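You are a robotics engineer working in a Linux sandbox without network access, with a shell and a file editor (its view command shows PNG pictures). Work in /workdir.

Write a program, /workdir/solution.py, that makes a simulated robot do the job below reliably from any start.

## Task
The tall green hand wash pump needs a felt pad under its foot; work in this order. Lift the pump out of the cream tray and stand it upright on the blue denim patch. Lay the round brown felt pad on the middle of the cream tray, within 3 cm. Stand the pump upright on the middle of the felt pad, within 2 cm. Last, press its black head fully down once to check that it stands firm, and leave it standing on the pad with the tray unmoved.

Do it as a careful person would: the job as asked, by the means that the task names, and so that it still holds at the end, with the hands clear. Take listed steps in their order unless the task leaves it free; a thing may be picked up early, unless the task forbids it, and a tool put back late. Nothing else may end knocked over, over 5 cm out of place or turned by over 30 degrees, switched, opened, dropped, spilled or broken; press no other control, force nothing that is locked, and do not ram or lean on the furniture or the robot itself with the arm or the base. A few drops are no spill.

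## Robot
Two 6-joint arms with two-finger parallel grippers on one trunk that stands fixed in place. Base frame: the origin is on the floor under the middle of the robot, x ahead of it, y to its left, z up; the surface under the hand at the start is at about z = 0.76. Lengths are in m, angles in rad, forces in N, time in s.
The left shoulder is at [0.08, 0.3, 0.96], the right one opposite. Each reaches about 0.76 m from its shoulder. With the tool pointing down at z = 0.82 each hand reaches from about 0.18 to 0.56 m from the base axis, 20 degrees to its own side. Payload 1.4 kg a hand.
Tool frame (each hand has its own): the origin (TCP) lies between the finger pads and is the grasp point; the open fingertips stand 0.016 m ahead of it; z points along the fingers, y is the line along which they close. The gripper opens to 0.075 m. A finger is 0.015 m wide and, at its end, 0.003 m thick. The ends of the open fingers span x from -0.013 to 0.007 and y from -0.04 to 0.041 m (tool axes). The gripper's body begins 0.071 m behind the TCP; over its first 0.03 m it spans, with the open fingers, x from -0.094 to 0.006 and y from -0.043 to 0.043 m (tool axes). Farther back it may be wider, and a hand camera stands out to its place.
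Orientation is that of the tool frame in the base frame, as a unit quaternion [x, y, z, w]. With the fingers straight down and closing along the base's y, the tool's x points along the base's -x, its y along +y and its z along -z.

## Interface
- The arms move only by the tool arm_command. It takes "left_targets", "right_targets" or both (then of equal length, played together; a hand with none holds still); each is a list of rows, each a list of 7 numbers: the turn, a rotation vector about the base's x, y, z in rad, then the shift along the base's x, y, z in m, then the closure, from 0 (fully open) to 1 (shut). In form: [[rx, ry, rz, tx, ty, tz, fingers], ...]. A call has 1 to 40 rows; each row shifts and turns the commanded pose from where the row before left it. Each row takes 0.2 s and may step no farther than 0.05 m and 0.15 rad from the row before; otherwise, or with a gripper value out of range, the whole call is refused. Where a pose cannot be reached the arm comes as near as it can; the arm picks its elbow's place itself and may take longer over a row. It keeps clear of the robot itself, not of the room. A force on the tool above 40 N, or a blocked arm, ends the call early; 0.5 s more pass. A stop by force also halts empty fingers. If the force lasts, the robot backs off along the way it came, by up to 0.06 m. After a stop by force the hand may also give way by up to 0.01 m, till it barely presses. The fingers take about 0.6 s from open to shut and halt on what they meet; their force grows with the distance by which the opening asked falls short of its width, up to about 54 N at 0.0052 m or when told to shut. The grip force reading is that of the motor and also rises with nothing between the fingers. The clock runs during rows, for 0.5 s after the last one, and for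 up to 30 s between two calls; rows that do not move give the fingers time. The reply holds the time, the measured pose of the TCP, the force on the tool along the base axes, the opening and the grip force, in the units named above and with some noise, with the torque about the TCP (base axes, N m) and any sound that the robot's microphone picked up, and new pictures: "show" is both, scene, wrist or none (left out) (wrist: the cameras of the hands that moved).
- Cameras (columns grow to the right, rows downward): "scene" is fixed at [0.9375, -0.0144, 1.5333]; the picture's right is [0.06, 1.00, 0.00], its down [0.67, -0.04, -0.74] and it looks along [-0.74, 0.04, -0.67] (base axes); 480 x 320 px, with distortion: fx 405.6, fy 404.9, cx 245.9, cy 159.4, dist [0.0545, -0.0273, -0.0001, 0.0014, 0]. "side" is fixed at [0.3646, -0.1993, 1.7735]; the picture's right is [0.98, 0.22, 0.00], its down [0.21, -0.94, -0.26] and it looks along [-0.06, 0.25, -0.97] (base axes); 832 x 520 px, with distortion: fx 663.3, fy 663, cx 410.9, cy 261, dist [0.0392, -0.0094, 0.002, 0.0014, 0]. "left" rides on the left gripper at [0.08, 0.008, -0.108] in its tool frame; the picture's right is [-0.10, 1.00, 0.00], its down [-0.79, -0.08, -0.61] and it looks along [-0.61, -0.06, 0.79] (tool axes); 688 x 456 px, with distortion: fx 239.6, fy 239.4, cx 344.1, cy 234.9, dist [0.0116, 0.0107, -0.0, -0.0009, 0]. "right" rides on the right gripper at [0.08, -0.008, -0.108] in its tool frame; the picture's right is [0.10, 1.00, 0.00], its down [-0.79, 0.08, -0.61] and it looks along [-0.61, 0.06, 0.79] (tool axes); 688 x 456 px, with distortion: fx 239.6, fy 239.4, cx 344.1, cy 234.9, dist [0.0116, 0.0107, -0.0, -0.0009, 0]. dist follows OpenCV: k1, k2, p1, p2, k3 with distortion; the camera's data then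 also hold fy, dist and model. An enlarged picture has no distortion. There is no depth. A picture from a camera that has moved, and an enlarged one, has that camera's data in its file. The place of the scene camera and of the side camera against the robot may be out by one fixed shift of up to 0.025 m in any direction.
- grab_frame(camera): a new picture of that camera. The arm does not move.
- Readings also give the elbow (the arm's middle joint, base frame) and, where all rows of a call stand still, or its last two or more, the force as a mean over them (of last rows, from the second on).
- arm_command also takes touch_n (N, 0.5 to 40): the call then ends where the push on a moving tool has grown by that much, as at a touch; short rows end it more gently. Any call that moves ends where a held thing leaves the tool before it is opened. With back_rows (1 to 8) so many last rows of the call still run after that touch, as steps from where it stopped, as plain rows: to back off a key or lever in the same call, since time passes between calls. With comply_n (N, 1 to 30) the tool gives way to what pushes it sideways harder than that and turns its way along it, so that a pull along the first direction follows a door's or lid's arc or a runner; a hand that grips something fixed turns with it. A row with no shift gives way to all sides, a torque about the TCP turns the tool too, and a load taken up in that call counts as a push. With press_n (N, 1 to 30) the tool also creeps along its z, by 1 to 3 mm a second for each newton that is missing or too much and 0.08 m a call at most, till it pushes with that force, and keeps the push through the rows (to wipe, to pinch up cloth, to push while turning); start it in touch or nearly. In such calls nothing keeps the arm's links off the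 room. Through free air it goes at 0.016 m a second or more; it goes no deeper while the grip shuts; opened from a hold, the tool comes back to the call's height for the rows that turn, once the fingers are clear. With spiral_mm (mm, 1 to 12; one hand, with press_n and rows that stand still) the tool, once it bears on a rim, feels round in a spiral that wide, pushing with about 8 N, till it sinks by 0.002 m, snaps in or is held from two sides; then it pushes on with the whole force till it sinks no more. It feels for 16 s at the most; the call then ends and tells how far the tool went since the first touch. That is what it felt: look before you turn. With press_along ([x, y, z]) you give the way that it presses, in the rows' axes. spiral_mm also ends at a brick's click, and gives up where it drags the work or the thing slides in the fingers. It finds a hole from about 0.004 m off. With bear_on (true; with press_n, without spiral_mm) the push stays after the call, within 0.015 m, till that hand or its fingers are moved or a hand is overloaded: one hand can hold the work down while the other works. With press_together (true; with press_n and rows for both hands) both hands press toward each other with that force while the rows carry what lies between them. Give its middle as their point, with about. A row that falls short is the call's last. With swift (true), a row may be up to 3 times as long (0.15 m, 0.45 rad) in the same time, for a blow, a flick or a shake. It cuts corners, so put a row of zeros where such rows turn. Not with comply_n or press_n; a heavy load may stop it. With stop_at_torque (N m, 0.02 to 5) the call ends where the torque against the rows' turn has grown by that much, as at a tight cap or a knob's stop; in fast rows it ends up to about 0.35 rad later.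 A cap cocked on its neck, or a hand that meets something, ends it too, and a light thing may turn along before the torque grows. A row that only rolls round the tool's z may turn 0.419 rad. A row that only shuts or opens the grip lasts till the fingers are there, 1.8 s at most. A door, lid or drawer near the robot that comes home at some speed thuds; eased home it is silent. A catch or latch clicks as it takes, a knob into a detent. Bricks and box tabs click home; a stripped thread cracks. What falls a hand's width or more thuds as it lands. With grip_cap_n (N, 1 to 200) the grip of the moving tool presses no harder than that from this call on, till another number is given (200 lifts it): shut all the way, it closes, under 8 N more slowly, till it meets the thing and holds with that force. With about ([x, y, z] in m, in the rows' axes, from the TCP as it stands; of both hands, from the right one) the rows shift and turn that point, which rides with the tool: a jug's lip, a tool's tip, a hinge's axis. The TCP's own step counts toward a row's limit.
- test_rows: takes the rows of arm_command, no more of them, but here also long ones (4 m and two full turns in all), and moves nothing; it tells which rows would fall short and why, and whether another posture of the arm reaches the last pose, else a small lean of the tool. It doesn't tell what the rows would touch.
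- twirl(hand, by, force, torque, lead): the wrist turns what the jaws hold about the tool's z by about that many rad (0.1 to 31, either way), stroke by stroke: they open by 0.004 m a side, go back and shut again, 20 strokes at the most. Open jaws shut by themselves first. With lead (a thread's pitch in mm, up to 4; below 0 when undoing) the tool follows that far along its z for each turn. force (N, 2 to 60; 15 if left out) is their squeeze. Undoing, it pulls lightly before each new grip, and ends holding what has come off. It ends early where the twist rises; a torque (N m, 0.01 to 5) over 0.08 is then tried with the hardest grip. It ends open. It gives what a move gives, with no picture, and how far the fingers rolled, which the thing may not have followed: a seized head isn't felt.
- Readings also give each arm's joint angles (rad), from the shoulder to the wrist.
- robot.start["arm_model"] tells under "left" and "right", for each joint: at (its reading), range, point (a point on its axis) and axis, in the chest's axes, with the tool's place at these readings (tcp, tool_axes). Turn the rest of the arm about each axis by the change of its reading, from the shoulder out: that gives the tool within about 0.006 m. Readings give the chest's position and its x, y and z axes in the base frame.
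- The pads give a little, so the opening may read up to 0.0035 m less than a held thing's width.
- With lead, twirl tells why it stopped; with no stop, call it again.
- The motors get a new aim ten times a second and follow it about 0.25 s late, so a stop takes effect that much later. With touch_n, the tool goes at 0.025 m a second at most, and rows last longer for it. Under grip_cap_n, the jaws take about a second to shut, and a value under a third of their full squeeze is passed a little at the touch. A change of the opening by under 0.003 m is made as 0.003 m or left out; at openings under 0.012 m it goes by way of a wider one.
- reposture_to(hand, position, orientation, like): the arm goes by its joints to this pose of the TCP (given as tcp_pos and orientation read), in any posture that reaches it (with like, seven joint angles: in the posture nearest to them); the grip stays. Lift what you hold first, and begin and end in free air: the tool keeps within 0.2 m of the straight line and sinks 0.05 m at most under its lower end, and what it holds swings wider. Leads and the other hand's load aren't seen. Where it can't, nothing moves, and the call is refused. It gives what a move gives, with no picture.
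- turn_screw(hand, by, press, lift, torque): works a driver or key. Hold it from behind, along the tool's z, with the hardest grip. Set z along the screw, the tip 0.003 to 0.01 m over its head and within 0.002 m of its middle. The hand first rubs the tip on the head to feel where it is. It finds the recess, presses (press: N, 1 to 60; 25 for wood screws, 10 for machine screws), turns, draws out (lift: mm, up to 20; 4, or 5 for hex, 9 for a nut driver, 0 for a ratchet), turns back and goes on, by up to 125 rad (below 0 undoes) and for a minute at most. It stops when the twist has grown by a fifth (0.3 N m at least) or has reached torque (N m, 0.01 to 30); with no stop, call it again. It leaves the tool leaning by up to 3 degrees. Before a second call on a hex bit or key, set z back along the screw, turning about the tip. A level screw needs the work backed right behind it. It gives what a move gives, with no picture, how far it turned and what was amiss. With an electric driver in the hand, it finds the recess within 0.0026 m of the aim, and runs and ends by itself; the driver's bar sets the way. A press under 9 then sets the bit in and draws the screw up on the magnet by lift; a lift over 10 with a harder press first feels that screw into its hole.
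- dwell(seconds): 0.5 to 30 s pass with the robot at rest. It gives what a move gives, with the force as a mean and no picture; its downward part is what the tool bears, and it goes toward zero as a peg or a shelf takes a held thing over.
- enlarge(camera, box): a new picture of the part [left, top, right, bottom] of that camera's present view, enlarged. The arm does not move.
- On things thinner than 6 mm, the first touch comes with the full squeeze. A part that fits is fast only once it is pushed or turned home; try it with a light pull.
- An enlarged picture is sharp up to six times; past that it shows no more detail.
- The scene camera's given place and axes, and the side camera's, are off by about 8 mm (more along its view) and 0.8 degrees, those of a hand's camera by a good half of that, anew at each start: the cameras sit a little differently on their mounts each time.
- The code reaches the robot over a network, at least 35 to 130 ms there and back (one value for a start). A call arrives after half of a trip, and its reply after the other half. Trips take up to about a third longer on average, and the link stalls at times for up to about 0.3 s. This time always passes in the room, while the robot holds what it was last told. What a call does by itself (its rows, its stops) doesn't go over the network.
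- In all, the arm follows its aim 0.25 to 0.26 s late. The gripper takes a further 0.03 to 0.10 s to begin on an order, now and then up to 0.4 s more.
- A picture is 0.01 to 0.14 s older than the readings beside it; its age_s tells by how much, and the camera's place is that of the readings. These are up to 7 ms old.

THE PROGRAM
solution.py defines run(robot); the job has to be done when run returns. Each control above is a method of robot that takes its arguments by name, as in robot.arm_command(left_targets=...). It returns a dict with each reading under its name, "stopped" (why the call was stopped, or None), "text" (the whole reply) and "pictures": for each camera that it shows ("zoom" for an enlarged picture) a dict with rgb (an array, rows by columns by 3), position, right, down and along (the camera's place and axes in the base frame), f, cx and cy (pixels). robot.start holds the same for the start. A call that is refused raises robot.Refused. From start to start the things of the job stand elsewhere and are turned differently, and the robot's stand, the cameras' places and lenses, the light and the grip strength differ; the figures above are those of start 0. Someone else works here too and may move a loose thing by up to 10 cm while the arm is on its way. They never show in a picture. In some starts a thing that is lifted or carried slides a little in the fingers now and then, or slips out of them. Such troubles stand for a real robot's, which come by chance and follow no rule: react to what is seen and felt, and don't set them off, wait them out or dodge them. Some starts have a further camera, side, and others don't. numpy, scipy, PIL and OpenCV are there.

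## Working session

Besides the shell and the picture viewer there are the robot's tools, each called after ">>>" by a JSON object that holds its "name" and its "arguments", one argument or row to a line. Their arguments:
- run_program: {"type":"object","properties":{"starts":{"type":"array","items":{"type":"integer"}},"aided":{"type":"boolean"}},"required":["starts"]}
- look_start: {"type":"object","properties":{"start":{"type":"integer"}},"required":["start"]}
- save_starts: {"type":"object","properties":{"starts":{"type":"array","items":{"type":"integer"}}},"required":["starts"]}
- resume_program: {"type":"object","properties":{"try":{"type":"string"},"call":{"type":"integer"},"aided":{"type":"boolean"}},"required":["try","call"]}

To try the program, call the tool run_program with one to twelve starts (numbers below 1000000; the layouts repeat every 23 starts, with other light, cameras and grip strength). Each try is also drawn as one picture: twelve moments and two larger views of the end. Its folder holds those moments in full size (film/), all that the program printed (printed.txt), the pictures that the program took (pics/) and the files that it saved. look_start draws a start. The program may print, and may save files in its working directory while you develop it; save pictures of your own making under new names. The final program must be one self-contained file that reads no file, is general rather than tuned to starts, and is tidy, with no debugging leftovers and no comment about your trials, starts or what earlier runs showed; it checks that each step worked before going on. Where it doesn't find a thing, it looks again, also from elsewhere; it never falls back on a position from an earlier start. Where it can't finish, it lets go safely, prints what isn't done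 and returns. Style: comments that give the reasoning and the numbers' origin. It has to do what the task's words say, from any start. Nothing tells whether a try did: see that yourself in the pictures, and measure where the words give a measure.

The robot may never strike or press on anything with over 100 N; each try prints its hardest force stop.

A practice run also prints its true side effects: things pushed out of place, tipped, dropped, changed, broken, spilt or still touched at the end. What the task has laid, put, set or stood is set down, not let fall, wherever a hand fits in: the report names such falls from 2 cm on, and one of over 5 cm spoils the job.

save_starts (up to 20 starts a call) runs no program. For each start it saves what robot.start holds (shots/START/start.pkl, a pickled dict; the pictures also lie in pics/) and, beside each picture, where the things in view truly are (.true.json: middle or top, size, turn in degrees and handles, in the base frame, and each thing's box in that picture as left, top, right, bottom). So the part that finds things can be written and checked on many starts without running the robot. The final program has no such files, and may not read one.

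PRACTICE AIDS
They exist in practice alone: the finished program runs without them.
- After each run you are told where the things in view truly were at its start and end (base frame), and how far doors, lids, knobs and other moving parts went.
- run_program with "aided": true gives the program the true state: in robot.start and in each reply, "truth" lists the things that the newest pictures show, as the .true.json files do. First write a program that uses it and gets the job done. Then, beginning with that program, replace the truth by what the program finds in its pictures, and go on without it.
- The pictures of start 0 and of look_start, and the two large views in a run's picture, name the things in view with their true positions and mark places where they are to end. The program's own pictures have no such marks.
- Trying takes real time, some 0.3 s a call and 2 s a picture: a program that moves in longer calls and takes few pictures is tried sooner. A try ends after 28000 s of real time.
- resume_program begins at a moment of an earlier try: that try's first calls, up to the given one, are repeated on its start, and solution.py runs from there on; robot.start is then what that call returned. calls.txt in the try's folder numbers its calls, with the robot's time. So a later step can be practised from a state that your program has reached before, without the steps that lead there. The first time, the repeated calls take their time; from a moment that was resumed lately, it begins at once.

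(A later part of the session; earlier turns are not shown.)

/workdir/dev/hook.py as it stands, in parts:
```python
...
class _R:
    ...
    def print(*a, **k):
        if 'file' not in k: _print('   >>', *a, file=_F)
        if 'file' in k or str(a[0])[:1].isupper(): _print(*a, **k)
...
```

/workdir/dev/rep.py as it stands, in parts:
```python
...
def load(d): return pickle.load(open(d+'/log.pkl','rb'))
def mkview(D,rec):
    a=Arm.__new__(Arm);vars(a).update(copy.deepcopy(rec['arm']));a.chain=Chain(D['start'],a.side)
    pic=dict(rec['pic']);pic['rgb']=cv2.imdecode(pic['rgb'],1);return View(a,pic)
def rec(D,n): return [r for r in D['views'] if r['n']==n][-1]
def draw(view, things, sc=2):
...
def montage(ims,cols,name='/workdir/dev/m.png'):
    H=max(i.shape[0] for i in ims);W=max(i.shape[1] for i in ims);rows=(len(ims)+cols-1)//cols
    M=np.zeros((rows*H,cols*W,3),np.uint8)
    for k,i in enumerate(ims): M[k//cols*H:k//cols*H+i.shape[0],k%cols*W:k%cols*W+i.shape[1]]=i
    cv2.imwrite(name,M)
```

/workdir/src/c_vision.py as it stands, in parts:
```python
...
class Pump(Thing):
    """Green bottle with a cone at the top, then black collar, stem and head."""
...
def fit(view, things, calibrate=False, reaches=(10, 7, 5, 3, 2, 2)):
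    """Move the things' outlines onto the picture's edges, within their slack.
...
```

```bash
cd /workdir; cat dev/hook.py; cat dev/rep.py; cat dev/mkexp.py; ls runs | tail -20
```

```text
# ======== development hooks ========
import pickle as _pk, traceback as _tb, sys as _sys, os as _os
np.set_printoptions(precision=1, suppress=True, linewidth=220)
_L = []; _F = None; _N = [0]; _TR = {}
def _w(*a): print(*a, file=_F); _F.flush()
def _truth(t):
    s = ''
    if 'pump' in t:
        ax = np.array(t['head']['axis']) if 'head' in t else np.array([0, 0, -1.])
        s += 'foot %s tilt %s/%d ' % ((np.array(t['pump']['centre']) + 0.076 * ax) * 1000, (-ax[:2] * 57.3).round() + 0, t['pump']['tilt'])
    if 'head' in t and t['head']['now']: s += 'head %s ' % t['head']['now']
    for n in ('pad', 'tray', 'denim'):
        if n in t: s += '%s %s ' % (n, (np.array(t[n]['centre'])[:3 if n == 'pad' else 2] * 1000).round().astype(int))
    return s
class _R:
    def __init__(s, r): s.r = r; s.start = r.start; s.Refused = r.Refused; s.n = 0; s.last = r.start; s.tr(r.start)
    def tr(s, r):
        for t in r.get('truth') or []: _TR[t['name']] = t
    def __getattr__(s, name):
        def f(**k):
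            r = getattr(s.r, name)(**k); s.n += 1; _N[0] = s.n; s.tr(r)
            if 'time' in r: s.last = r
            if r.get('stopped'): _w('   !! STOPPED', r['stopped'])
            for key in r:
                if 'sound' in key or 'short' in key or 'hear' in key or 'reach' in key: _w('   !!', key, r[key])
            if name == 'grab_frame':
                tt = [(n, _TR[m]) for n, m in (('pump', 'hand wash pump'), ('pad', 'felt pad'), ('head', 'hand wash pump head'), ('tray', 'guest tray'), ('denim', 'denim patch')) if any(t['name'] == m for t in r.get('truth') or [])]
                _w(s.n, 'PIC', k['camera'], _truth(dict(tt)))
            _L.append((name, k, {a: b for a, b in r.items() if a != 'pictures'}))
            return r
        return f
def _draw(view, things, sc=2):
    im = np.clip(view.rgb - 12, 0, 255).astype(np.uint8)[..., ::-1].copy()
    im = cv2.resize(im, None, fx=sc, fy=sc, interpolation=cv2.INTER_CUBIC)
    T = lambda a: tuple(np.clip((a + .5) * sc - .5, -99, 9999).round().astype(int).tolist())
    for t in things:
        _, px, n, cues = t.outline(view); o, w = view.edges(px, n, cues, 2); sh = t.visible(view, px)
        for a, oo, ww, s in zip(px, o, w, sh):
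            if s: cv2.circle(im, T(a), 1, (255, 0, 0) if ww > 0 and abs(oo) < 1.2 else (0, 0, 255), -1)
    return im
_move = Arm.move
def _move2(s, pos, axes, *a, **k):
    p0 = s.pos; r = _move(s, pos, axes, *a, **k); p, R = s.pose; l = s.robot.last
    _w(_N[0], s.side[0], 'mv', ((pos - p0) * 1000), 'at', p * 1000, 'err', (p - pos) * 1000, np.degrees(turn_between(axes, R)), 'F', np.array(l[s.side + '_contact_force']), 'w %.1f' % (s.width * 1000))
    return r
Arm.move = _move2
_send = Arm.send
def _send2(s, steps, *a, **k):
    r = _send(s, steps, *a, **k)
    if not np.any(steps): _w(_N[0], s.side[0], 'grip', '%.2f' % s.closure, 'w %.1f' % (s.width * 1000), s.robot.last[s.side + '_grip_force'], 'at', s.pos * 1000)
    return r
Arm.send = _send2
_V = []
_vinit = View.__init__
def _vinit2(s, arm, pic):
    _vinit(s, arm, pic); s.n = _N[0]; s.things = {}; s.tcp0, s.tool0 = s.tcp, s.tool
    s.rec = dict(n=s.n, side=arm.side, pic={**pic, 'rgb': cv2.imencode('.png', np.asarray(pic['rgb']))[1]}, arm={k: copy.deepcopy(v) for k, v in vars(arm).items() if k not in ('robot', 'chain')}, truth=copy.deepcopy(_TR), calls=[])
    _flush(); _V.append(s); _RECS.append(s.rec)
_RECS = []
def _flush():
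    while len(_V) > 0:
        v = _V.pop(0); im = _draw(v, list(v.things.values())); cv2.putText(im, '%d %s' % (v.n, v.arm.side), (310, 24), 0, .8, (0, 255, 255), 2)
        cv2.imwrite('v%03d%s.jpg' % (v.n, v.arm.side[0]), im)
View.__init__ = _vinit2
def _desc(t): return '%s %.2f/%d %s tilt %s' % (type(t).__name__, t.support, t.points, t.pos * 1000, np.degrees(t.axes[:2, 2]))
_depth = [0]
_locate = locate
def locate(view, thing, *a, **k):
    view.rec['calls'].append(('locate', type(thing).__name__, dict(vars(thing)), [x for x in a[:2]], view.offset))
    _depth[0] += 1; p0 = thing.pos.copy()
    try: r = _locate(view, thing, *a, **k)
    finally: _depth[0] -= 1
    if r: view.things[type(thing).__name__] = copy.copy(thing)
    _w('     locate', _desc(thing) if r else type(thing).__name__ + ' NOT FOUND', 'moved', (thing.pos - p0) * 1000, 'dtcp', (view.tcp - view.tcp0) * 1000, np.degrees(turn_between(view.tool0, view.tool)))
    return r
_fit = fit
def fit(view, things, *a, **k):
    p0 = things[0].pos.copy()
    if not _depth[0]: view.rec['calls'].append(('fit', type(things[0]).__name__, dict(vars(things[0])), [], view.offset))
    r = _fit(view, things, *a, **k)
    if not _depth[0]:
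        for t in things: view.things[type(t).__name__] = copy.copy(t); _w('     fit', _desc(t), 'moved', (t.pos - p0) * 1000)
    return r
for _n, _f in list(vars(Job).items()):
    if callable(_f) and not _n.startswith('_') and _n not in ('look', 'holding_pose', 'spy', 'see_in_hand', 'facing', 'holds_pump', 'held_pump', 'tip_pose', 'holds_pad', 'tip_height', 'attempt') and not isinstance(_f, staticmethod):
        def _mk(n, f):
            def g(*a, **k):
                if n not in getattr(Job, 'QUIET', ()): _w('==', n)
                return f(*a, **k)
            g.__name__ = n
            return g
        setattr(Job, _n, _mk(_n, _f))
_print = print
_run = run
def run(robot):
    global _F, print
    _F = open('trace.txt', 'w')
    def print(*a, **k):
        if 'file' not in k: _print('   >>', *a, file=_F)
        if 'file' in k or str(a[0])[:1].isupper(): _print(*a, **k)
    r = _R(robot)
    try: _run(r)
    except Exception: _print(_tb.format_exc()[-900:]); _w(_tb.format_exc())
    finally:
        _flush(); _pk.dump(dict(log=_L, views=_RECS, start={k: v for k, v in robot.start.items() if k != 'pictures'}), open('log.pkl', 'wb'))
        _print('calls', r.n, 'pics', len(_RECS), 'time', r.last['time'])
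"""offline replay helpers for runs with the hook's log.pkl"""
import pickle,sys,glob,os
for f in ('a_core','b_arm','c_vision'): exec(compile(open(f'/workdir/src/{f}.py').read(),f,'exec'),globals())
np.set_printoptions(precision=1,suppress=True,linewidth=200)
def load(d): return pickle.load(open(d+'/log.pkl','rb'))
def mkview(D,rec):
    a=Arm.__new__(Arm);vars(a).update(copy.deepcopy(rec['arm']));a.chain=Chain(D['start'],a.side)
    pic=dict(rec['pic']);pic['rgb']=cv2.imdecode(pic['rgb'],1);return View(a,pic)
def rec(D,n): return [r for r in D['views'] if r['n']==n][-1]
def draw(view, things, sc=2):
    im = np.clip(view.rgb - 12, 0, 255).astype(np.uint8)[..., ::-1].copy()
    im = cv2.resize(im, None, fx=sc, fy=sc, interpolation=cv2.INTER_CUBIC)
    T = lambda a: tuple(np.clip((a + .5) * sc - .5, -99, 9999).round().astype(int).tolist())
    for t in things:
        _, px, n, cues = t.outline(view); o, w = view.edges(px, n, cues, 2); sh = t.visible(view, px)
        for a, oo, ww, s in zip(px, o, w, sh):
            if s: cv2.circle(im, T(a), 1, (255, 0, 0) if ww > 0 and abs(oo) < 1.2 else (0, 0, 255), -1)
    return im
def montage(ims,cols,name='/workdir/dev/m.png'):
    H=max(i.shape[0] for i in ims);W=max(i.shape[1] for i in ims);rows=(len(ims)+cols-1)//cols
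    M=np.zeros((rows*H,cols*W,3),np.uint8)
    for k,i in enumerate(ims): M[k//cols*H:k//cols*H+i.shape[0],k%cols*W:k%cols*W+i.shape[1]]=i
    cv2.imwrite(name,M)
import sys,pickle
D=pickle.load(open(sys.argv[1]+'/log.pkl','rb'));S=D['start']
s=''.join(open(f'/workdir/src/{f}.py').read()+'\n\n' for f in ('a_core','b_arm','c_vision'))
s+='MODEL=%r\n'%{k:S[k] for k in ('arm_model','chest position')}
s+='''
np.set_printoptions(precision=1,suppress=True,linewidth=200)
class W:
    def __init__(s,r): s.r=r; s.start={**r.start,**MODEL}; s.last=r.start
    def __getattr__(s,n):
        def f(**k):
            s.last=getattr(s.r,n)(**k); return s.last
        return f
def head(r):
    t={t['name']:t for t in r.grab_frame(camera='right')['truth']}
    return t['hand wash pump head']['now'],t['hand wash pump']['centre'],t['hand wash pump']['tilt']
'''
s+=open(sys.argv[2]).read()
open('/workdir/solution.py','w').write(s)
006_start8
007_start0
008_start0
009_start0
010_start0
011_start0
011_start13
011_start17
011_start8
012_start17
013_start17
014_start17
015_start13
015_start17
015_start8
016_start11
016_start2
016_start22
016_start3
016_start6
```

```bash
cd /workdir; for s in 2 3 22; do echo ---- $s; awk '/== touch_head/{f=1} f' runs/016_start$s/trace.txt | cut -c1-170 | grep -v "     fit" | head -90; done
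```

```text
---- 2
== touch_head
== find
127 PIC left foot [483.  46. 768.] tilt [0. 0.]/0 pad [486  50 766] tray [485  50] denim [ 482 -218] 
     locate Pump 1.00/76 [501.3  62.7 768.1] tilt [0. 0.] moved [0.2 0.2 0. ] dtcp [0.  0.1 0.1] [ 0. -0.  0.]
128 l grip 1.00 w 0.0 33.6 at [329.8 155.4 962.5]
129 l mv [112.7 -61.1  32.4] at [439.7  94.1 995.8] err [-2.8 -0.2  0.9] [-0.   0.2  0.1] F [-4.4  1.6 -2. ] w 0.0
130 PIC left foot [483.  46. 768.] tilt [0. 0.]/0 pad [486  50 766] tray [485  50] denim [ 482 -218] 
     locate Pump 0.95/72 [503.5  59.9 768.2] tilt [0. 0.] moved [ 2.3 -2.8  0. ] dtcp [ 1.  -0.5 -1. ] [-0. -0. -0.]
131 l mv [ 57.  -30.5 -13.8] at [497.4  62.7 982.8] err [-0.2 -0.4  1.8] [-0.1  0.   0.3] F [-5.2  2.8 -2.3] w 0.0
132 PIC left foot [483.  46. 768.] tilt [0. 0.]/0 pad [486  50 766] tray [485  50] denim [ 482 -218] 
     locate Pump 0.87/55 [503.2  58.3 768.1] tilt [0. 0.] moved [-0.3 -1.6 -0. ] dtcp [-0.7  0.7  0.4] [0.1 0.  0. ]
133 l mv [  0.6  -1.9 -12.3] at [498.8  61.7 971.6] err [1.5 0.1 0.7] [ 0.2 -0.  -0.3] F [-0.8 -1.9  2.2] w 0.0
134 l mv [ 0.  0. -2.] at [498.6  61.8 969.4] err [-0.2  0.1 -0.2] [ 0.   0.1 -0. ] F [ 0.2 -0.9  1.4] w 0.0
135 l mv [ 0.  0. -2.] at [499.5  61.2 968.4] err [ 0.9 -0.6  1. ] [-0.1 -0.3  0.1] F [ 0.7 -1.   2.8] w 0.0
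136 l mv [ 0.  0. -2.] at [500.6  60.8 968.2] err [ 1.1 -0.4  1.9] [-0.1 -0.2  0. ] F [-0.1 -0.8  1.8] w 0.0
137 l mv [0. 0. 0.] at [503.4  59.2 966.2] err [ 2.9 -1.6 -2. ] [-0.5 -0.8 -0.1] F [ 1.2 -1.4  2.9] w 0.0
138 l mv [-3.9  2.  -2. ] at [500.7  60.8 965.1] err [ 1.2 -0.4  0.8] [-0.1 -0.3 -0.2] F [ 0.8 -0.6  3.2] w 0.0
139 l mv [ 0.  0. -2.] at [500.8  60.7 965.4] err [ 0.1 -0.1  2.3] [-0.   0.   0.1] F [-0.6  0.3  1.5] w 0.0
140 l mv [0. 0. 0.] at [501.4  60.4 965.7] err [ 0.6 -0.3  0.4] [-0.1 -0.1 -0.1] F [ 2.7 -1.5  4.3] w 0.0
141 l mv [0. 0. 0.] at [500.5  61.  964.2] err [-0.9  0.6 -1.5] [0.3 0.2 0.1] F [-6.1  1.5  1.3] w 0.0
142 l mv [ 0.2 -0.2 -2. ] at [501.   59.4 964. ] err [ 0.3 -1.4  1.7] [-0.2 -0.1 -0.2] F [ 1.  -1.   3.8] w 0.0
143 l mv [0. 0. 0.] at [501.9  59.4 963.2] err [ 0.9  0.  -0.8] [-0.2 -0.1  0.1] F [-0.4  0.7  3.9] w 0.0
144 l mv [0. 0. 0.] at [501.7  59.5 962.9] err [-0.2  0.1 -0.3] [ 0.1 -0.   0. ] F [-1.2  0.1  3.7] w 0.0
== press
145 PIC left foot [485.2  45.8 768. ] tilt [ 1. -1.]/1 head 0.005 pad [487  49 766] tray [485  50] denim [ 482 -218] 
   >> tip 178.78268463132306 18.419273148097506
146 l mv [ 0.  0. -2.] at [501.   59.6 961.7] err [-0.7  0.1  0.8] [ 0.1  0.1 -0.1] F [-0.3 -0.7  5.1] w 0.0
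147 PIC left foot [484.2  45.  768. ] tilt [1. 0.]/0 head 0.0058 pad [487  49 766] tray [485  50] denim [ 482 -218] 
   >> tip 2.6 177.9265700507751
148 l mv [ 0.7 -0.1 -1.2] at [501.2  60.1 960.1] err [-0.5  0.6 -0.4] [-0.  -0.1  0. ] F [-0.2 -0.1  7.8] w 0.0
149 PIC left foot [485.2  45.8 768. ] tilt [ 1. -1.]/1 head 0.0072 pad [487  49 766] tray [485  50] denim [ 482 -218] 
   >> tip 4.2 176.4521084377607
   !! heard click
150 l mv [ 0.5 -0.6 -1.6] at [502.2  59.8 957.3] err [ 0.5  0.3 -1.2] [ 0.  0. -0.] F [-0.6 -0.1  8.2] w 0.0
151 PIC left foot [485.2  44.8 768. ] tilt [ 1. -1.]/1 head 0.0095 pad [487  49 766] tray [485  50] denim [ 482 -218] 
   >> tip 5.800000000000001 173.93072119220764
152 l mv [-0.5 -0.3 -2.8] at [502.9  58.7 955.6] err [ 1.2 -0.7  1.1] [ 0.1 -0.1  0.1] F [-0.3  1.  10.3] w 0.0
153 PIC left foot [485.5  44.8 768. ] tilt [ 1. -1.]/1 head 0.0108 pad [487  49 766] tray [485  50] denim [ 482 -218] 
   >> tip 7.4 172.56144340030167
154 l mv [-1.2  0.7 -1.7] at [502.9  59.6 953.9] err [ 1.2  0.1 -0.1] [-0.1 -0.1 -0. ] F [ 1.2 -1.  11.1] w 0.0
155 PIC left foot [485.5  44.8 768. ] tilt [ 1. -1.]/1 head 0.0125 pad [487  49 766] tray [485  50] denim [ 482 -218] 
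   >> tip 9.0 170.77503536379803
156 l mv [-1.2 -0.1 -1.8] at [502.4  59.2 952.5] err [ 0.7 -0.3  0.4] [ 0.  -0.2  0.1] F [ 0.   0.2 11.8] w 0.0
157 PIC left foot [486.5  44.8 768. ] tilt [ 1. -1.]/1 head 0.013 pad [487  49 766] tray [485  50] denim [ 482 -218] 
   >> tip 10.600000000000001 170.09837936530266
158 l mv [-0.7  0.3 -1.4] at [502.9  59.5 952. ] err [ 1.2 -0.   0.9] [-0.2 -0.5 -0. ] F [ 2.1 -0.6 16. ] w 0.0
159 PIC left foot [486.5  44.8 768. ] tilt [ 1. -1.]/1 head 0.013 pad [488  49 766] tray [485  50] denim [ 482 -218] 
   >> tip 12.200000000000001 170.0275943088736
160 l mv [-1.2  0.  -0.5] at [503.3  58.6 951.6] err [ 1.6 -0.9  0. ] [-0.1 -0.2  0. ] F [-1.   0.2 16.3] w 0.0
161 PIC left foot [486.7  43.8 768. ] tilt [ 2. -1.]/2 head 0.013 pad [488  49 766] tray [485  50] denim [ 482 -218] 
   >> tip 13.8 170.0315013259473
162 l mv [-1.6  0.9 -0.5] at [503.5  58.4 951.2] err [ 1.7 -1.1  0.1] [-0.1 -0.2  0.1] F [ 1.5 -0.3 16.2] w 0.0
163 PIC left foot [486.7  44.5 768. ] tilt [ 2. -1.]/2 head 0.013 pad [488  49 766] tray [485  50] denim [ 482 -218] 
   >> tip 15.4 169.7589635332716
164 l mv [-1.7  1.1  2.3] at [499.5  61.  951.8] err [-2.2  1.5 -1.7] [ 0.2  0.4 -0.1] F [ 2.  -2.  14.1] w 0.0
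165 l mv [ 2.2 -1.5  2.3] at [501.   59.7 953. ] err [-0.7  0.3 -1.2] [0.2 0.6 0.1] F [-1.4  0.5 10.5] w 0.0
166 l mv [ 0.7 -0.3  2.3] at [501.2  59.4 957.7] err [-0.5 -0.1  2.4] [-0.   0.   0.1] F [-2.4  1.1  6.8] w 0.0
167 l mv [0.5 0.1 2.3] at [502.   59.7 961.9] err [0.3 0.2 1.9] [-0.  -0.   0.1] F [ 4.  -3.4  6.8] w 0.0
168 l mv [-0.3 -0.2  2.3] at [502.   58.9 964.3] err [ 0.3 -0.6  0.1] [-0.3 -0.  -0.2] F [-1.2  1.   2.5] w 0.0
169 l mv [-0.3  0.6 23.6] at [488.9  67.  971.1] err [-12.8   7.5 -16.8] [1.9 3.7 0.3] F [-1.1  1.3 -2.3] w 0.0
170 l mv [12.8 -7.5 16.8] at [502.9  60.7 989.6] err [1.2 1.3 1.8] [ 0.2 -0.3 -0. ] F [ 5.3 -2.7  1. ] w 0.0
== watch
171 l mv [-175.3   93.3  -19.6] at [327.9 153.3 970.2] err [ 0.3 -0.8  0.2] [-0.2 -0.2 -0.1] F [ 3.1 -0.9  1.2] w 0.0
   >> Setback: the head didn't go fully down
== free_left
172 l mv [ 0.   0.  14.8] at [326.1 152.7 984.6] err [-1.9 -0.6 -0.4] [-0.3  0.3  0.2] F [ 0.1  1.  -2.8] w 0.0
173 l grip 0.00 w 75.0 0.0 at [325.6 152.8 985.2]
== free_right
   >> Not done: press
---- 3
== touch_head
== find
141 PIC left foot [438.  55. 768.] tilt [0. 0.]/0 pad [441  54 766] tray [435  50] denim [ 432 -218] 
     locate Pump 0.95/72 [430.5  57.2 768.6] tilt [0.1 0.1] moved [-1.9  2.2  0.3] dtcp [ 0.1  0.4 -1.4] [ 0.1 -0.1 -0. ]
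142 l grip 1.00 w 0.0 32.1 at [262.7 165.5 972.4]
143 l mv [112.  -71.8  23. ] at [375.9  93.6 996.4] err [ 1.2 -0.1  1. ] [-0.3 -0.1  0. ] F [-3.3  2.2 -2.2] w 0.0
144 PIC left foot [438.  55. 768.] tilt [0. 0.]/0 pad [441  54 766] tray [435  50] denim [ 432 -218] 
     locate Pump 0.95/72 [432.6  54.6 768.6] tilt [0.1 0.1] moved [ 2.1 -2.6  0. ] dtcp [1.8 0.4 0. ] [ 0.3 -0.4 -0. ]
145 l mv [ 49.3 -35.7 -15. ] at [425.1  58.5 982. ] err [-1.8  0.1  0.5] [-0.1  0.2 -0.3] F [-3.   3.8 -1.6] w 0.0
146 PIC left foot [438.  55. 768.] tilt [0. 0.]/0 pad [441  54 766] tray [435  50] denim [ 432 -218] 
     locate Pump 0.81/44 [431.1  53.3 768.6] tilt [0.1 0.1] moved [-1.5 -1.3 -0. ] dtcp [-0.3  0.5  0.3] [ 0.1 -0.   0. ]
147 l mv [  0.7  -1.9 -10.9] at [427.3  56.  973.3] err [ 1.8 -1.   1.9] [-0.2 -0.3  0.2] F [-0.7  0.9  1.6] w 0.0
148 l mv [ 0.  0. -2.] at [427.3  55.3 971.8] err [-0.  -0.7  0.5] [-0.1  0.  -0.1] F [0.6 0.6 1.7] w 0.0
149 l mv [ 0.  0. -2.] at [427.1  55.5 969.3] err [-0.2  0.2 -0.5] [-0.  -0.1 -0. ] F [-0.2  0.2  2.4] w 0.0
150 l mv [ 0.  0. -2.] at [427.6  54.6 969.3] err [ 0.5 -0.9  2. ] [-0.  -0.1  0. ] F [0.1 0.8 2.5] w 0.0
151 l mv [0. 0. 0.] at [427.8  54.4 968.2] err [ 0.2 -0.2 -1.1] [-0.  0.  0.] F [-0.7  0.5  2.1] w 0.0
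152 l mv [-0.7  1.1 -2. ] at [428.9  55.7 968. ] err [1.8 0.2 1.9] [-0.3 -0.3  0.3] F [-1.   0.4  1.2] w 0.0
153 l mv [0. 0. 0.] at [429.8  54.8 967.2] err [ 0.9 -0.8 -0.9] [-0.3 -0.3 -0.2] F [ 3.2 -3.   3.3] w 0.0
154 l mv [0. 0. 0.] at [428.9  54.9 966.8] err [-0.9  0.  -0.4] [0.1 0.2 0. ] F [ 0.5 -0.6  1.2] w 0.0
== press
155 PIC left foot [439.   54.8 768. ] tilt [ 0. -1.]/1 head 0.0024 pad [441  53 766] tray [435  50] denim [ 432 -218] 
   >> tip 181.89720988072958 16.770224542791308
156 l mv [ 0.  0. -2.] at [428.3  55.4 965.5] err [-0.6  0.5  0.7] [ 0.2  0.2 -0.1] F [1.5 0.3 4.1] w 0.0
157 PIC left foot [439.   54.8 768. ] tilt [ 0. -1.]/0 head 0.0031 pad [441  53 766] tray [435  50] denim [ 432 -218] 
   >> tip 2.5770224542791307 180.89129879374252
158 l mv [ 0.6 -0.5 -1.3] at [427.9  55.4 961.9] err [-1.   0.5 -2.4] [-0.   0.4  0.1] F [-2.1  1.1  4.9] w 0.0
159 PIC left foot [439.   54.8 768. ] tilt [ 0. -1.]/0 head 0.006 pad [441  53 766] tray [435  50] denim [ 432 -218] 
   >> tip 4.154044908558261 178.28735493781792
   !! heard click
160 l mv [ 1.  -0.5 -3. ] at [429.4  54.5 959.6] err [ 0.5 -0.4  0.7] [ 0.1 -0.1  0. ] F [-1.9  1.7  6.4] w 0.0
161 PIC left foot [439.2  53.8 768. ] tilt [ 1. -1.]/1 head 0.0077 pad [441  53 766] tray [435  50] denim [ 432 -218] 
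   >> tip 5.731067362837392 176.0419205376831
162 l mv [-0.5  0.4 -2.3] at [429.8  54.6 956.4] err [ 1.  -0.3 -0.9] [-0.1  0.  -0. ] F [-3.1  0.5  9.1] w 0.0
163 PIC left foot [439.2  53.8 768. ] tilt [ 1. -1.]/1 head 0.0102 pad [441  53 766] tray [435  50] denim [ 432 -218] 
   >> tip 7.308089817116523 173.32132383897016
164 l mv [-1.   0.3 -3. ] at [428.6  55.2 955. ] err [-0.3  0.3  1.7] [-0.1 -0.2  0.1] F [ 1.9 -1.9 10.6] w 0.0
165 PIC left foot [440.   53.8 767. ] tilt [ 0. -1.]/1 head 0.0113 pad [441  53 766] tray [435  50] denim [ 432 -218] 
   >> tip 8.885112271395654 171.9284212440863
166 l mv [ 0.3 -0.3 -1.3] at [428.   55.1 952.6] err [-0.9  0.2 -1.2] [-0.   0.1 -0.1] F [-3.   1.  12.7] w 0.0
167 PIC left foot [440.   53.8 767. ] tilt [ 0. -1.]/1 head 0.013 pad [441  53 766] tray [435  50] denim [ 432 -218] 
   >> tip 10.462134725674783 170.79375753254382
168 l mv [ 0.9 -0.2 -2.5] at [428.9  54.4 951.6] err [ 0.1 -0.5  1.6] [0.1 0.1 0. ] F [-2.6  0.3 11. ] w 0.0
169 PIC left foot [440.2  53.5 768. ] tilt [ 1. -1.]/1 head 0.013 pad [441  53 766] tray [435  50] denim [ 432 -218] 
   >> tip 12.039157179953914 170.18079503550882
170 l mv [-0.1  0.5 -0.9] at [430.1  53.7 951.1] err [ 1.2 -1.1  0.4] [-0.3 -0.3 -0.1] F [-0.7  0.2 15.9] w 0.0
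171 PIC left foot [440.5  53.5 768. ] tilt [ 1. -1.]/2 head 0.013 pad [442  53 766] tray [435  50] denim [ 432 -218] 
   >> tip 13.616179634233045 170.00674530949533
172 l mv [-1.2  1.1  3.1] at [427.9  55.9 953. ] err [-1.   1.  -1.2] [ 0.4  0.5 -0. ] F [-0.5  0.4  9.8] w 0.0
173 l mv [ 1.  -1.   3.1] at [428.8  54.7 956.7] err [-0.1 -0.2  0.6] [ 0.1 -0.1  0. ] F [-0.4  0.1  9.2] w 0.0
174 l mv [0.1 0.2 3.1] at [429.1  54.8 960.8] err [ 0.2 -0.1  1. ] [-0.2 -0.3  0.1] F [ 1.3 -0.4  4.8] w 0.0
175 l mv [-0.2  0.1  3.1] at [429.5  55.  965. ] err [0.6 0.2 1.1] [-0.1  0.   0.1] F [-1.2 -1.1  2.8] w 0.0
176 l mv [-0.6 -0.2  3.1] at [429.8  54.7 968.6] err [ 0.9 -0.1  0.4] [-0.1 -0.3  0. ] F [-0.7 -0.1 -0.5] w 0.0
177 l mv [-0.9  0.1 23.2] at [425.3  57.5 987.1] err [-3.6  2.6 -4.7] [0.7 1.1 0. ] F [-1.6  0.9 -0.8] w 0.0
178 l mv [ 3.6 -2.6  4.7] at [428.3  54.6 990.5] err [-0.6 -0.2 -1.3] [ 0.2  0.1 -0.1] F [ 0.8  0.3 -0.3] w 0.0
== watch
179 l mv [-163.8  109.3  -20.5] at [265.4 163.4 969. ] err [ 0.9 -0.6 -1. ] [-0.1 -0.1  0.2] F [ 1.6 -1.4  2.2] w 0.0
180 PIC right foot [441.  53. 768.] tilt [0. 0.]/0 pad [442  53 766] tray [435  50] denim [ 432 -218] 
     locate Pump 1.00/76 [438.6  53.7 768. ] tilt [0.1 0.1] moved [ 3.  -2.7 -0. ] dtcp [0.2 0.1 0.1] [-0.  -0.1 -0. ]
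---- 22
== touch_head
== find
171 PIC left foot [491.   9. 768.] tilt [0. 0.]/0 pad [490   6 766] tray [485   0] denim [ 482 -268] 
     locate Pump 0.89/68 [490.    2.5 768.6] tilt [0.1 0.1] moved [0.4 0.8 0.2] dtcp [ 0.7  0.1 -1.2] [ 0.1 -0.1 -0.1]
172 l grip 1.00 w 0.0 34.2 at [323.8 104.2 965.8]
173 l mv [111.3 -63.7  29.6] at [436.4  40.9 998.8] err [1.3 0.4 3.4] [-0.3 -0.3  0.1] F [-5.1  2.4 -2.4] w 0.0
174 PIC left foot [491.   9. 768.] tilt [0. 0.]/0 pad [490   6 766] tray [485   0] denim [ 482 -268] 
     locate Pump 0.86/65 [492.2   5.  768.6] tilt [0.1 0.1] moved [2.1 2.5 0. ] dtcp [ 1.4  1.4 -0.3] [ 0.6 -0.4 -0.2]
175 l mv [ 48.8 -33.5 -17.1] at [486.9   8.3 981.9] err [ 0.3 -0.5  0.5] [-0.1 -0.1  0.1] F [-5.3  3.1 -2.7] w 0.0
176 PIC left foot [491.   9. 768.] tilt [0. 0.]/0 pad [490   6 766] tray [485   0] denim [ 482 -268] 
     locate Pump NOT FOUND moved [0. 0. 0.] dtcp [0. 0. 0.] [0. 0. 0.]
   >> Setback: the pump isn't where it was
== free_left
177 l mv [0.  0.  3.1] at [487.3   8.4 983.6] err [ 0.4  0.1 -1.4] [ 0.   0.1 -0. ] F [-5.2  3.1 -2.8] w 0.0
178 l grip 0.00 w 75.1 0.1 at [486.8   7.6 983.9]
== free_right
== touch_head
== find
179 PIC left foot [491.   9. 768.] tilt [0. 0.]/0 pad [490   6 766] tray [485   0] denim [ 482 -268] 
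     locate Pump 0.68/39 [491.3   4.6 768.6] tilt [0.1 0.1] moved [-0.9 -0.4 -0. ] dtcp [-0.2  0.3  0.1] [ 0.1 -0.   0. ]
180 l grip 1.00 w 0.0 14.7 at [486.7   8.  984.1]
181 l mv [-50.4  34.4  11.3] at [436.6  41.8 991.8] err [ 0.4 -0.5 -3.6] [0.1 0.8 0.3] F [ 6.2 -5.2  1.7] w 0.0
182 PIC left foot [491.   9. 768.] tilt [0. 0.]/0 pad [490   6 766] tray [485   0] denim [ 482 -268] 
     locate Pump 0.89/68 [493.5   4.9 768.6] tilt [0.2 0.1] moved [2.3 0.3 0. ] dtcp [ 0.4 -0.1 -0.1] [ 0.  -0.1  0. ]
183 l mv [ 51.  -32.9 -10.2] at [486.9   9.9 986.7] err [-1.   1.2  5.3] [-0.6 -0.9  0. ] F [-5.1  2.3 -1.9] w 0.0
184 l mv [ 1.  -1.2 -5.3] at [488.2   9.8 980.8] err [ 0.3  1.1 -0.6] [ 0.1  0.  -0.1] F [-6.3  3.2 -2.6] w 0.0
185 PIC left foot [491.   9. 768.] tilt [0. 0.]/0 pad [490   6 766] tray [485   0] denim [ 482 -268] 
     locate Pump 0.80/47 [492.1   5.7 768.6] tilt [0.2 0.1] moved [-1.4  0.8 -0. ] dtcp [-0.2  0.2  0.6] [-0. -0.  0.]
186 l mv [ -1.5  -0.5 -10.1] at [485.6   8.  969.3] err [-0.9 -1.4 -2. ] [ 0.4  0.3 -0.1] F [ 2.1 -0.3  0.7] w 0.0
187 l mv [ 0.  0. -2.] at [487.1   7.3 968.7] err [ 1.4 -0.7  1.4] [-0.3 -0.3  0. ] F [ 3.9 -2.7  1.7] w 0.0
188 l mv [0. 0. 0.] at [487.    7.5 968.5] err [-0.1  0.2 -0.2] [-0.  0.  0.] F [ 1.9 -1.3  0.5] w 0.0
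189 l mv [0. 0. 0.] at [487.    7.9 967.8] err [ 0.1  0.3 -0.7] [ 0. -0. -0.] F [ 4.4 -3.3  2.2] w 0.0
== press
190 PIC left foot [492.   8. 768.] tilt [0. 0.]/0 head 0.0015 pad [491   6 766] tray [485   0] denim [ 482 -268] 
   >> tip 183.38204825551145 17.122785564846573
191 l mv [ 0.  0. -2.] at [485.5   8.1 966.9] err [-1.5  0.2  1.1] [ 0.2  0.3 -0.1] F [0.1 0.4 1.2] w 0.0
192 PIC left foot [492.   8. 768.] tilt [0. 0.]/0 head 0.0018 pad [491   6 766] tray [485   0] denim [ 482 -268] 
   >> tip 2.6 183.0872667466594
193 l mv [ 1.5 -0.2 -0.9] at [487.7   7.6 964.3] err [ 0.7 -0.3 -1.8] [0.1 0.1 0.1] F [-4.6  4.   1.6] w 0.0
194 PIC left foot [492.2   8.8 768. ] tilt [ 1. -1.]/1 head 0.0037 pad [491   6 766] tray [485   0] denim [ 482 -268] 
   >> tip 4.2 181.26089704187206
195 l mv [-0.7  0.3 -2.7] at [486.4   9.1 961.5] err [-0.6  1.2 -0. ] [-0.2 -0.1  0.1] F [ 2.2 -1.2  6.7] w 0.0
196 PIC left foot [492.   8. 767.] tilt [0. 0.]/0 head 0.0063 pad [491   6 766] tray [485   0] denim [ 482 -268] 
   >> tip 5.800000000000001 178.25080508765006
   !! heard click
197 l mv [ 0.6 -1.2 -2.7] at [486.4   7.7 958.5] err [-0.6 -0.2 -0.3] [ 0. -0. -0.] F [-0.6  0.3  8.8] w 0.0
198 PIC left foot [492.   8. 767.] tilt [0. 0.]/0 head 0.0083 pad [491   6 766] tray [485   0] denim [ 482 -268] 
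   >> tip 7.4 176.90398103431758
199 l mv [ 0.6  0.2 -3. ] at [486.7   8.1 955.9] err [-0.3  0.2  0.3] [0.3 0.1 0.1] F [-1.1  2.5 10.2] w 0.0
200 PIC left foot [493.   8. 767.] tilt [0. 0.]/0 head 0.0103 pad [491   6 766] tray [485   0] denim [ 482 -268] 
   >> tip 9.0 174.09366658951907
201 l mv [ 0.3 -0.2 -2.7] at [487.    8.2 952.8] err [-0.   0.3 -0.4] [-0.   0.1 -0.1] F [-1.2  0.6 10.8] w 0.0
202 PIC left foot [493.   7. 767.] tilt [0. 0.]/0 head 0.0127 pad [491   5 766] tray [485   0] denim [ 482 -268] 
   >> tip 10.600000000000001 171.88202451099673
203 l mv [ 0.  -0.3 -3. ] at [489.7   5.7 951.9] err [ 2.7 -2.2  2.2] [-0.5 -0.8  0.1] F [-0.2 -0.1 12.6] w 0.0
204 PIC left foot [492.7   7.5 768. ] tilt [ 2. -1.]/2 head 0.013 pad [491   5 766] tray [485   0] denim [ 482 -268] 
   >> tip 12.200000000000001 170.38459410540312
205 l mv [-2.7  2.2 -0.8] at [485.7   8.5 951.1] err [-1.3  0.6  0. ] [ 0.1  0.2 -0. ] F [-0.9  0.6 14.5] w 0.0
206 PIC left foot [493.   7. 767.] tilt [0. 0.]/0 head 0.013 pad [491   5 766] tray [485   0] denim [ 482 -268] 
   >> tip 13.8 170.38573094375616
207 l mv [ 1.3 -0.6 -0.8] at [488.1   6.5 950.5] err [ 1.1 -1.4  0.2] [0.2 0.2 0. ] F [-2.5  1.2 13.9] w 0.0
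208 PIC left foot [493.5   6.8 768. ] tilt [ 1. -1.]/1 head 0.013 pad [491   5 766] tray [485   0] denim [ 482 -268] 
   >> tip 15.4 170.37042738870707
209 l mv [-1.1  1.4  3.5] at [486.7   8.1 952.9] err [-0.3  0.2 -1. ] [ 0.1  0.2 -0.1] F [ 1.5 -0.2 12.1] w 0.0
210 l mv [ 0.3 -0.2  3.5] at [487.8   7.7 955.3] err [ 0.8 -0.2 -1.1] [ 0.  -0.2  0.2] F [ 1.7 -2.  10.6] w 0.0
211 l mv [-0.8  0.2  3.5] at [487.2   7.4 961.4] err [ 0.2 -0.5  2.6] [-0.  -0.3 -0.1] F [-1.6  2.3  4.1] w 0.0
212 l mv [-0.2  0.5  3.5] at [487.8   7.3 964.9] err [ 0.8 -0.6  0. ] [-0.3 -0.2  0. ] F [ 3.6 -1.1  3.2] w 0.0
213 l mv [-0.8  0.6  3.5] at [486.4   8.  969.4] err [-0.6  0.2  1. ] [-0.  -0.1  0. ] F [ 3.9 -3.5  1.7] w 0.0
214 l mv [ 0.6 -0.2 23.4] at [485.    8.  992.4] err [-2.   0.2 -0.5] [-0.   0.5 -0.3] F [-8.9  6.2 -4.5] w 0.0
== watch
215 l mv [-158.2  110.3  -22.4] at [324.8 123.5 967.6] err [-2.   5.3 -2.4] [0.6 0.8 0.5] F [ 3.2 -4.8  1.6] w 0.0
216 PIC right foot [494.   7. 768.] tilt [0. 0.]/0 pad [491   5 766] tray [485   0] denim [ 482 -268] 
     locate Pump 1.00/76 [490.5   7.6 768. ] tilt [0.2 0.1] moved [ 2.8 -0.7 -0. ] dtcp [ 0.4  0.1 -0.1] [ 0.  -0.2 -0.1]
```

View /workdir/runs/016_start22/v176l.jpg

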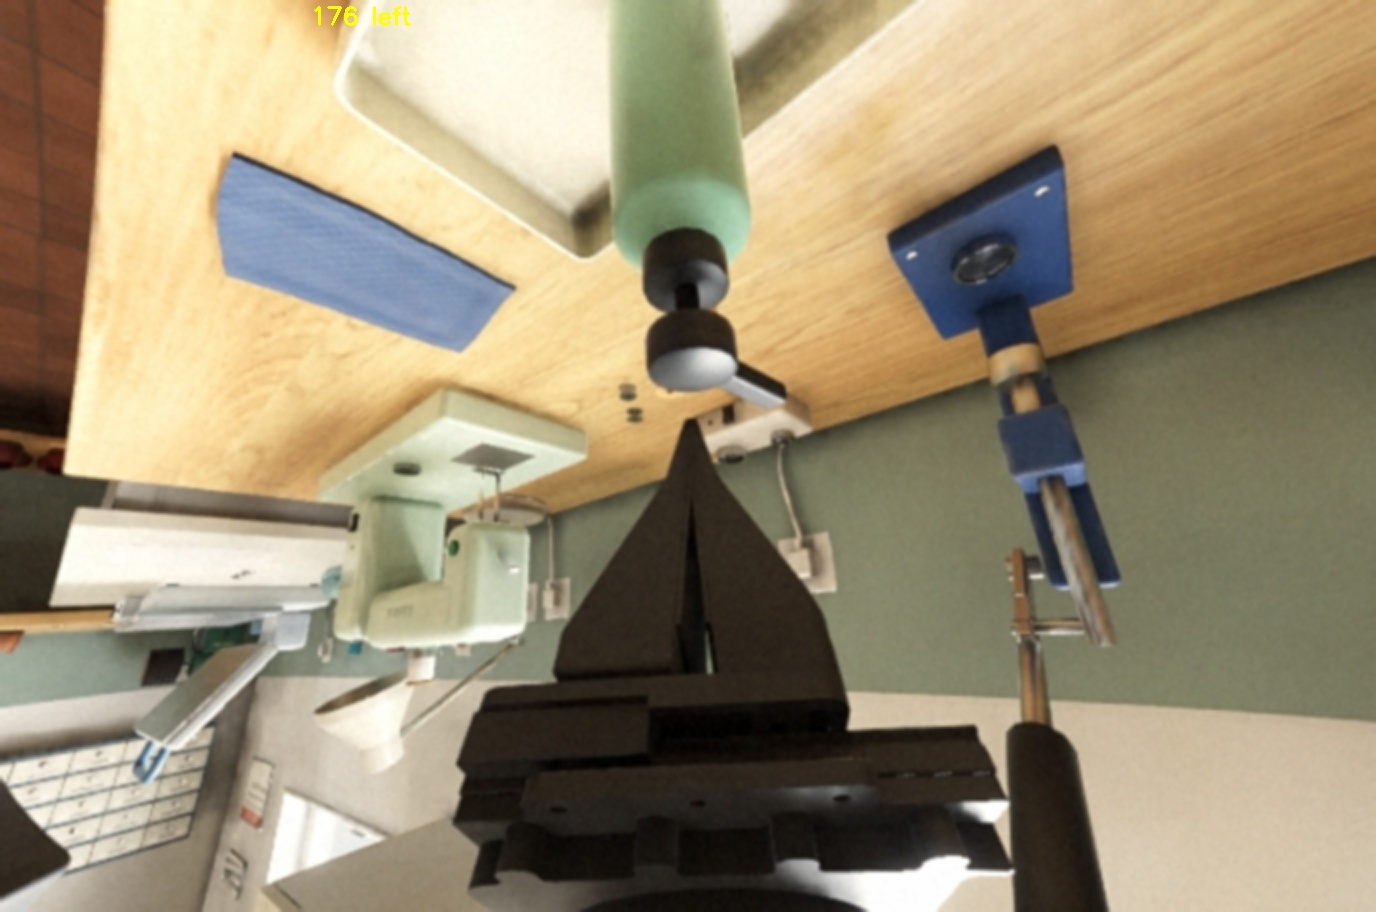

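```bash
cd /workdir; cat > dev/t1.py <<'E'
exec(open('/workdir/dev/rep.py').read())
ims=[]
for d,n in (('016_start22',176),('016_start22',185),('016_start3',146),('016_start2',132)):
    D=load('runs/'+d); r=rec(D,n); v=mkview(D,r)
    c=r['calls'][0]; p=Pump(np.zeros(3)); vars(p).update(c[2]); fit(v,[p],True); print(p.support,p.points,p.pos*1000)
    ims.append(draw(v,[p],2)[0:480,450:950])
montage(ims,4)
E
python3 dev/t1.py
```

```text
0.6666666666666666 38.0 [491.3   5.6 768.5]
0.7966101694915254 47.0 [492.1   5.7 768.6]
0.8148148148148148 44.0 [431.1  53.3 768.6]
0.873015873015873 55.0 [503.2  58.3 768.1]
```

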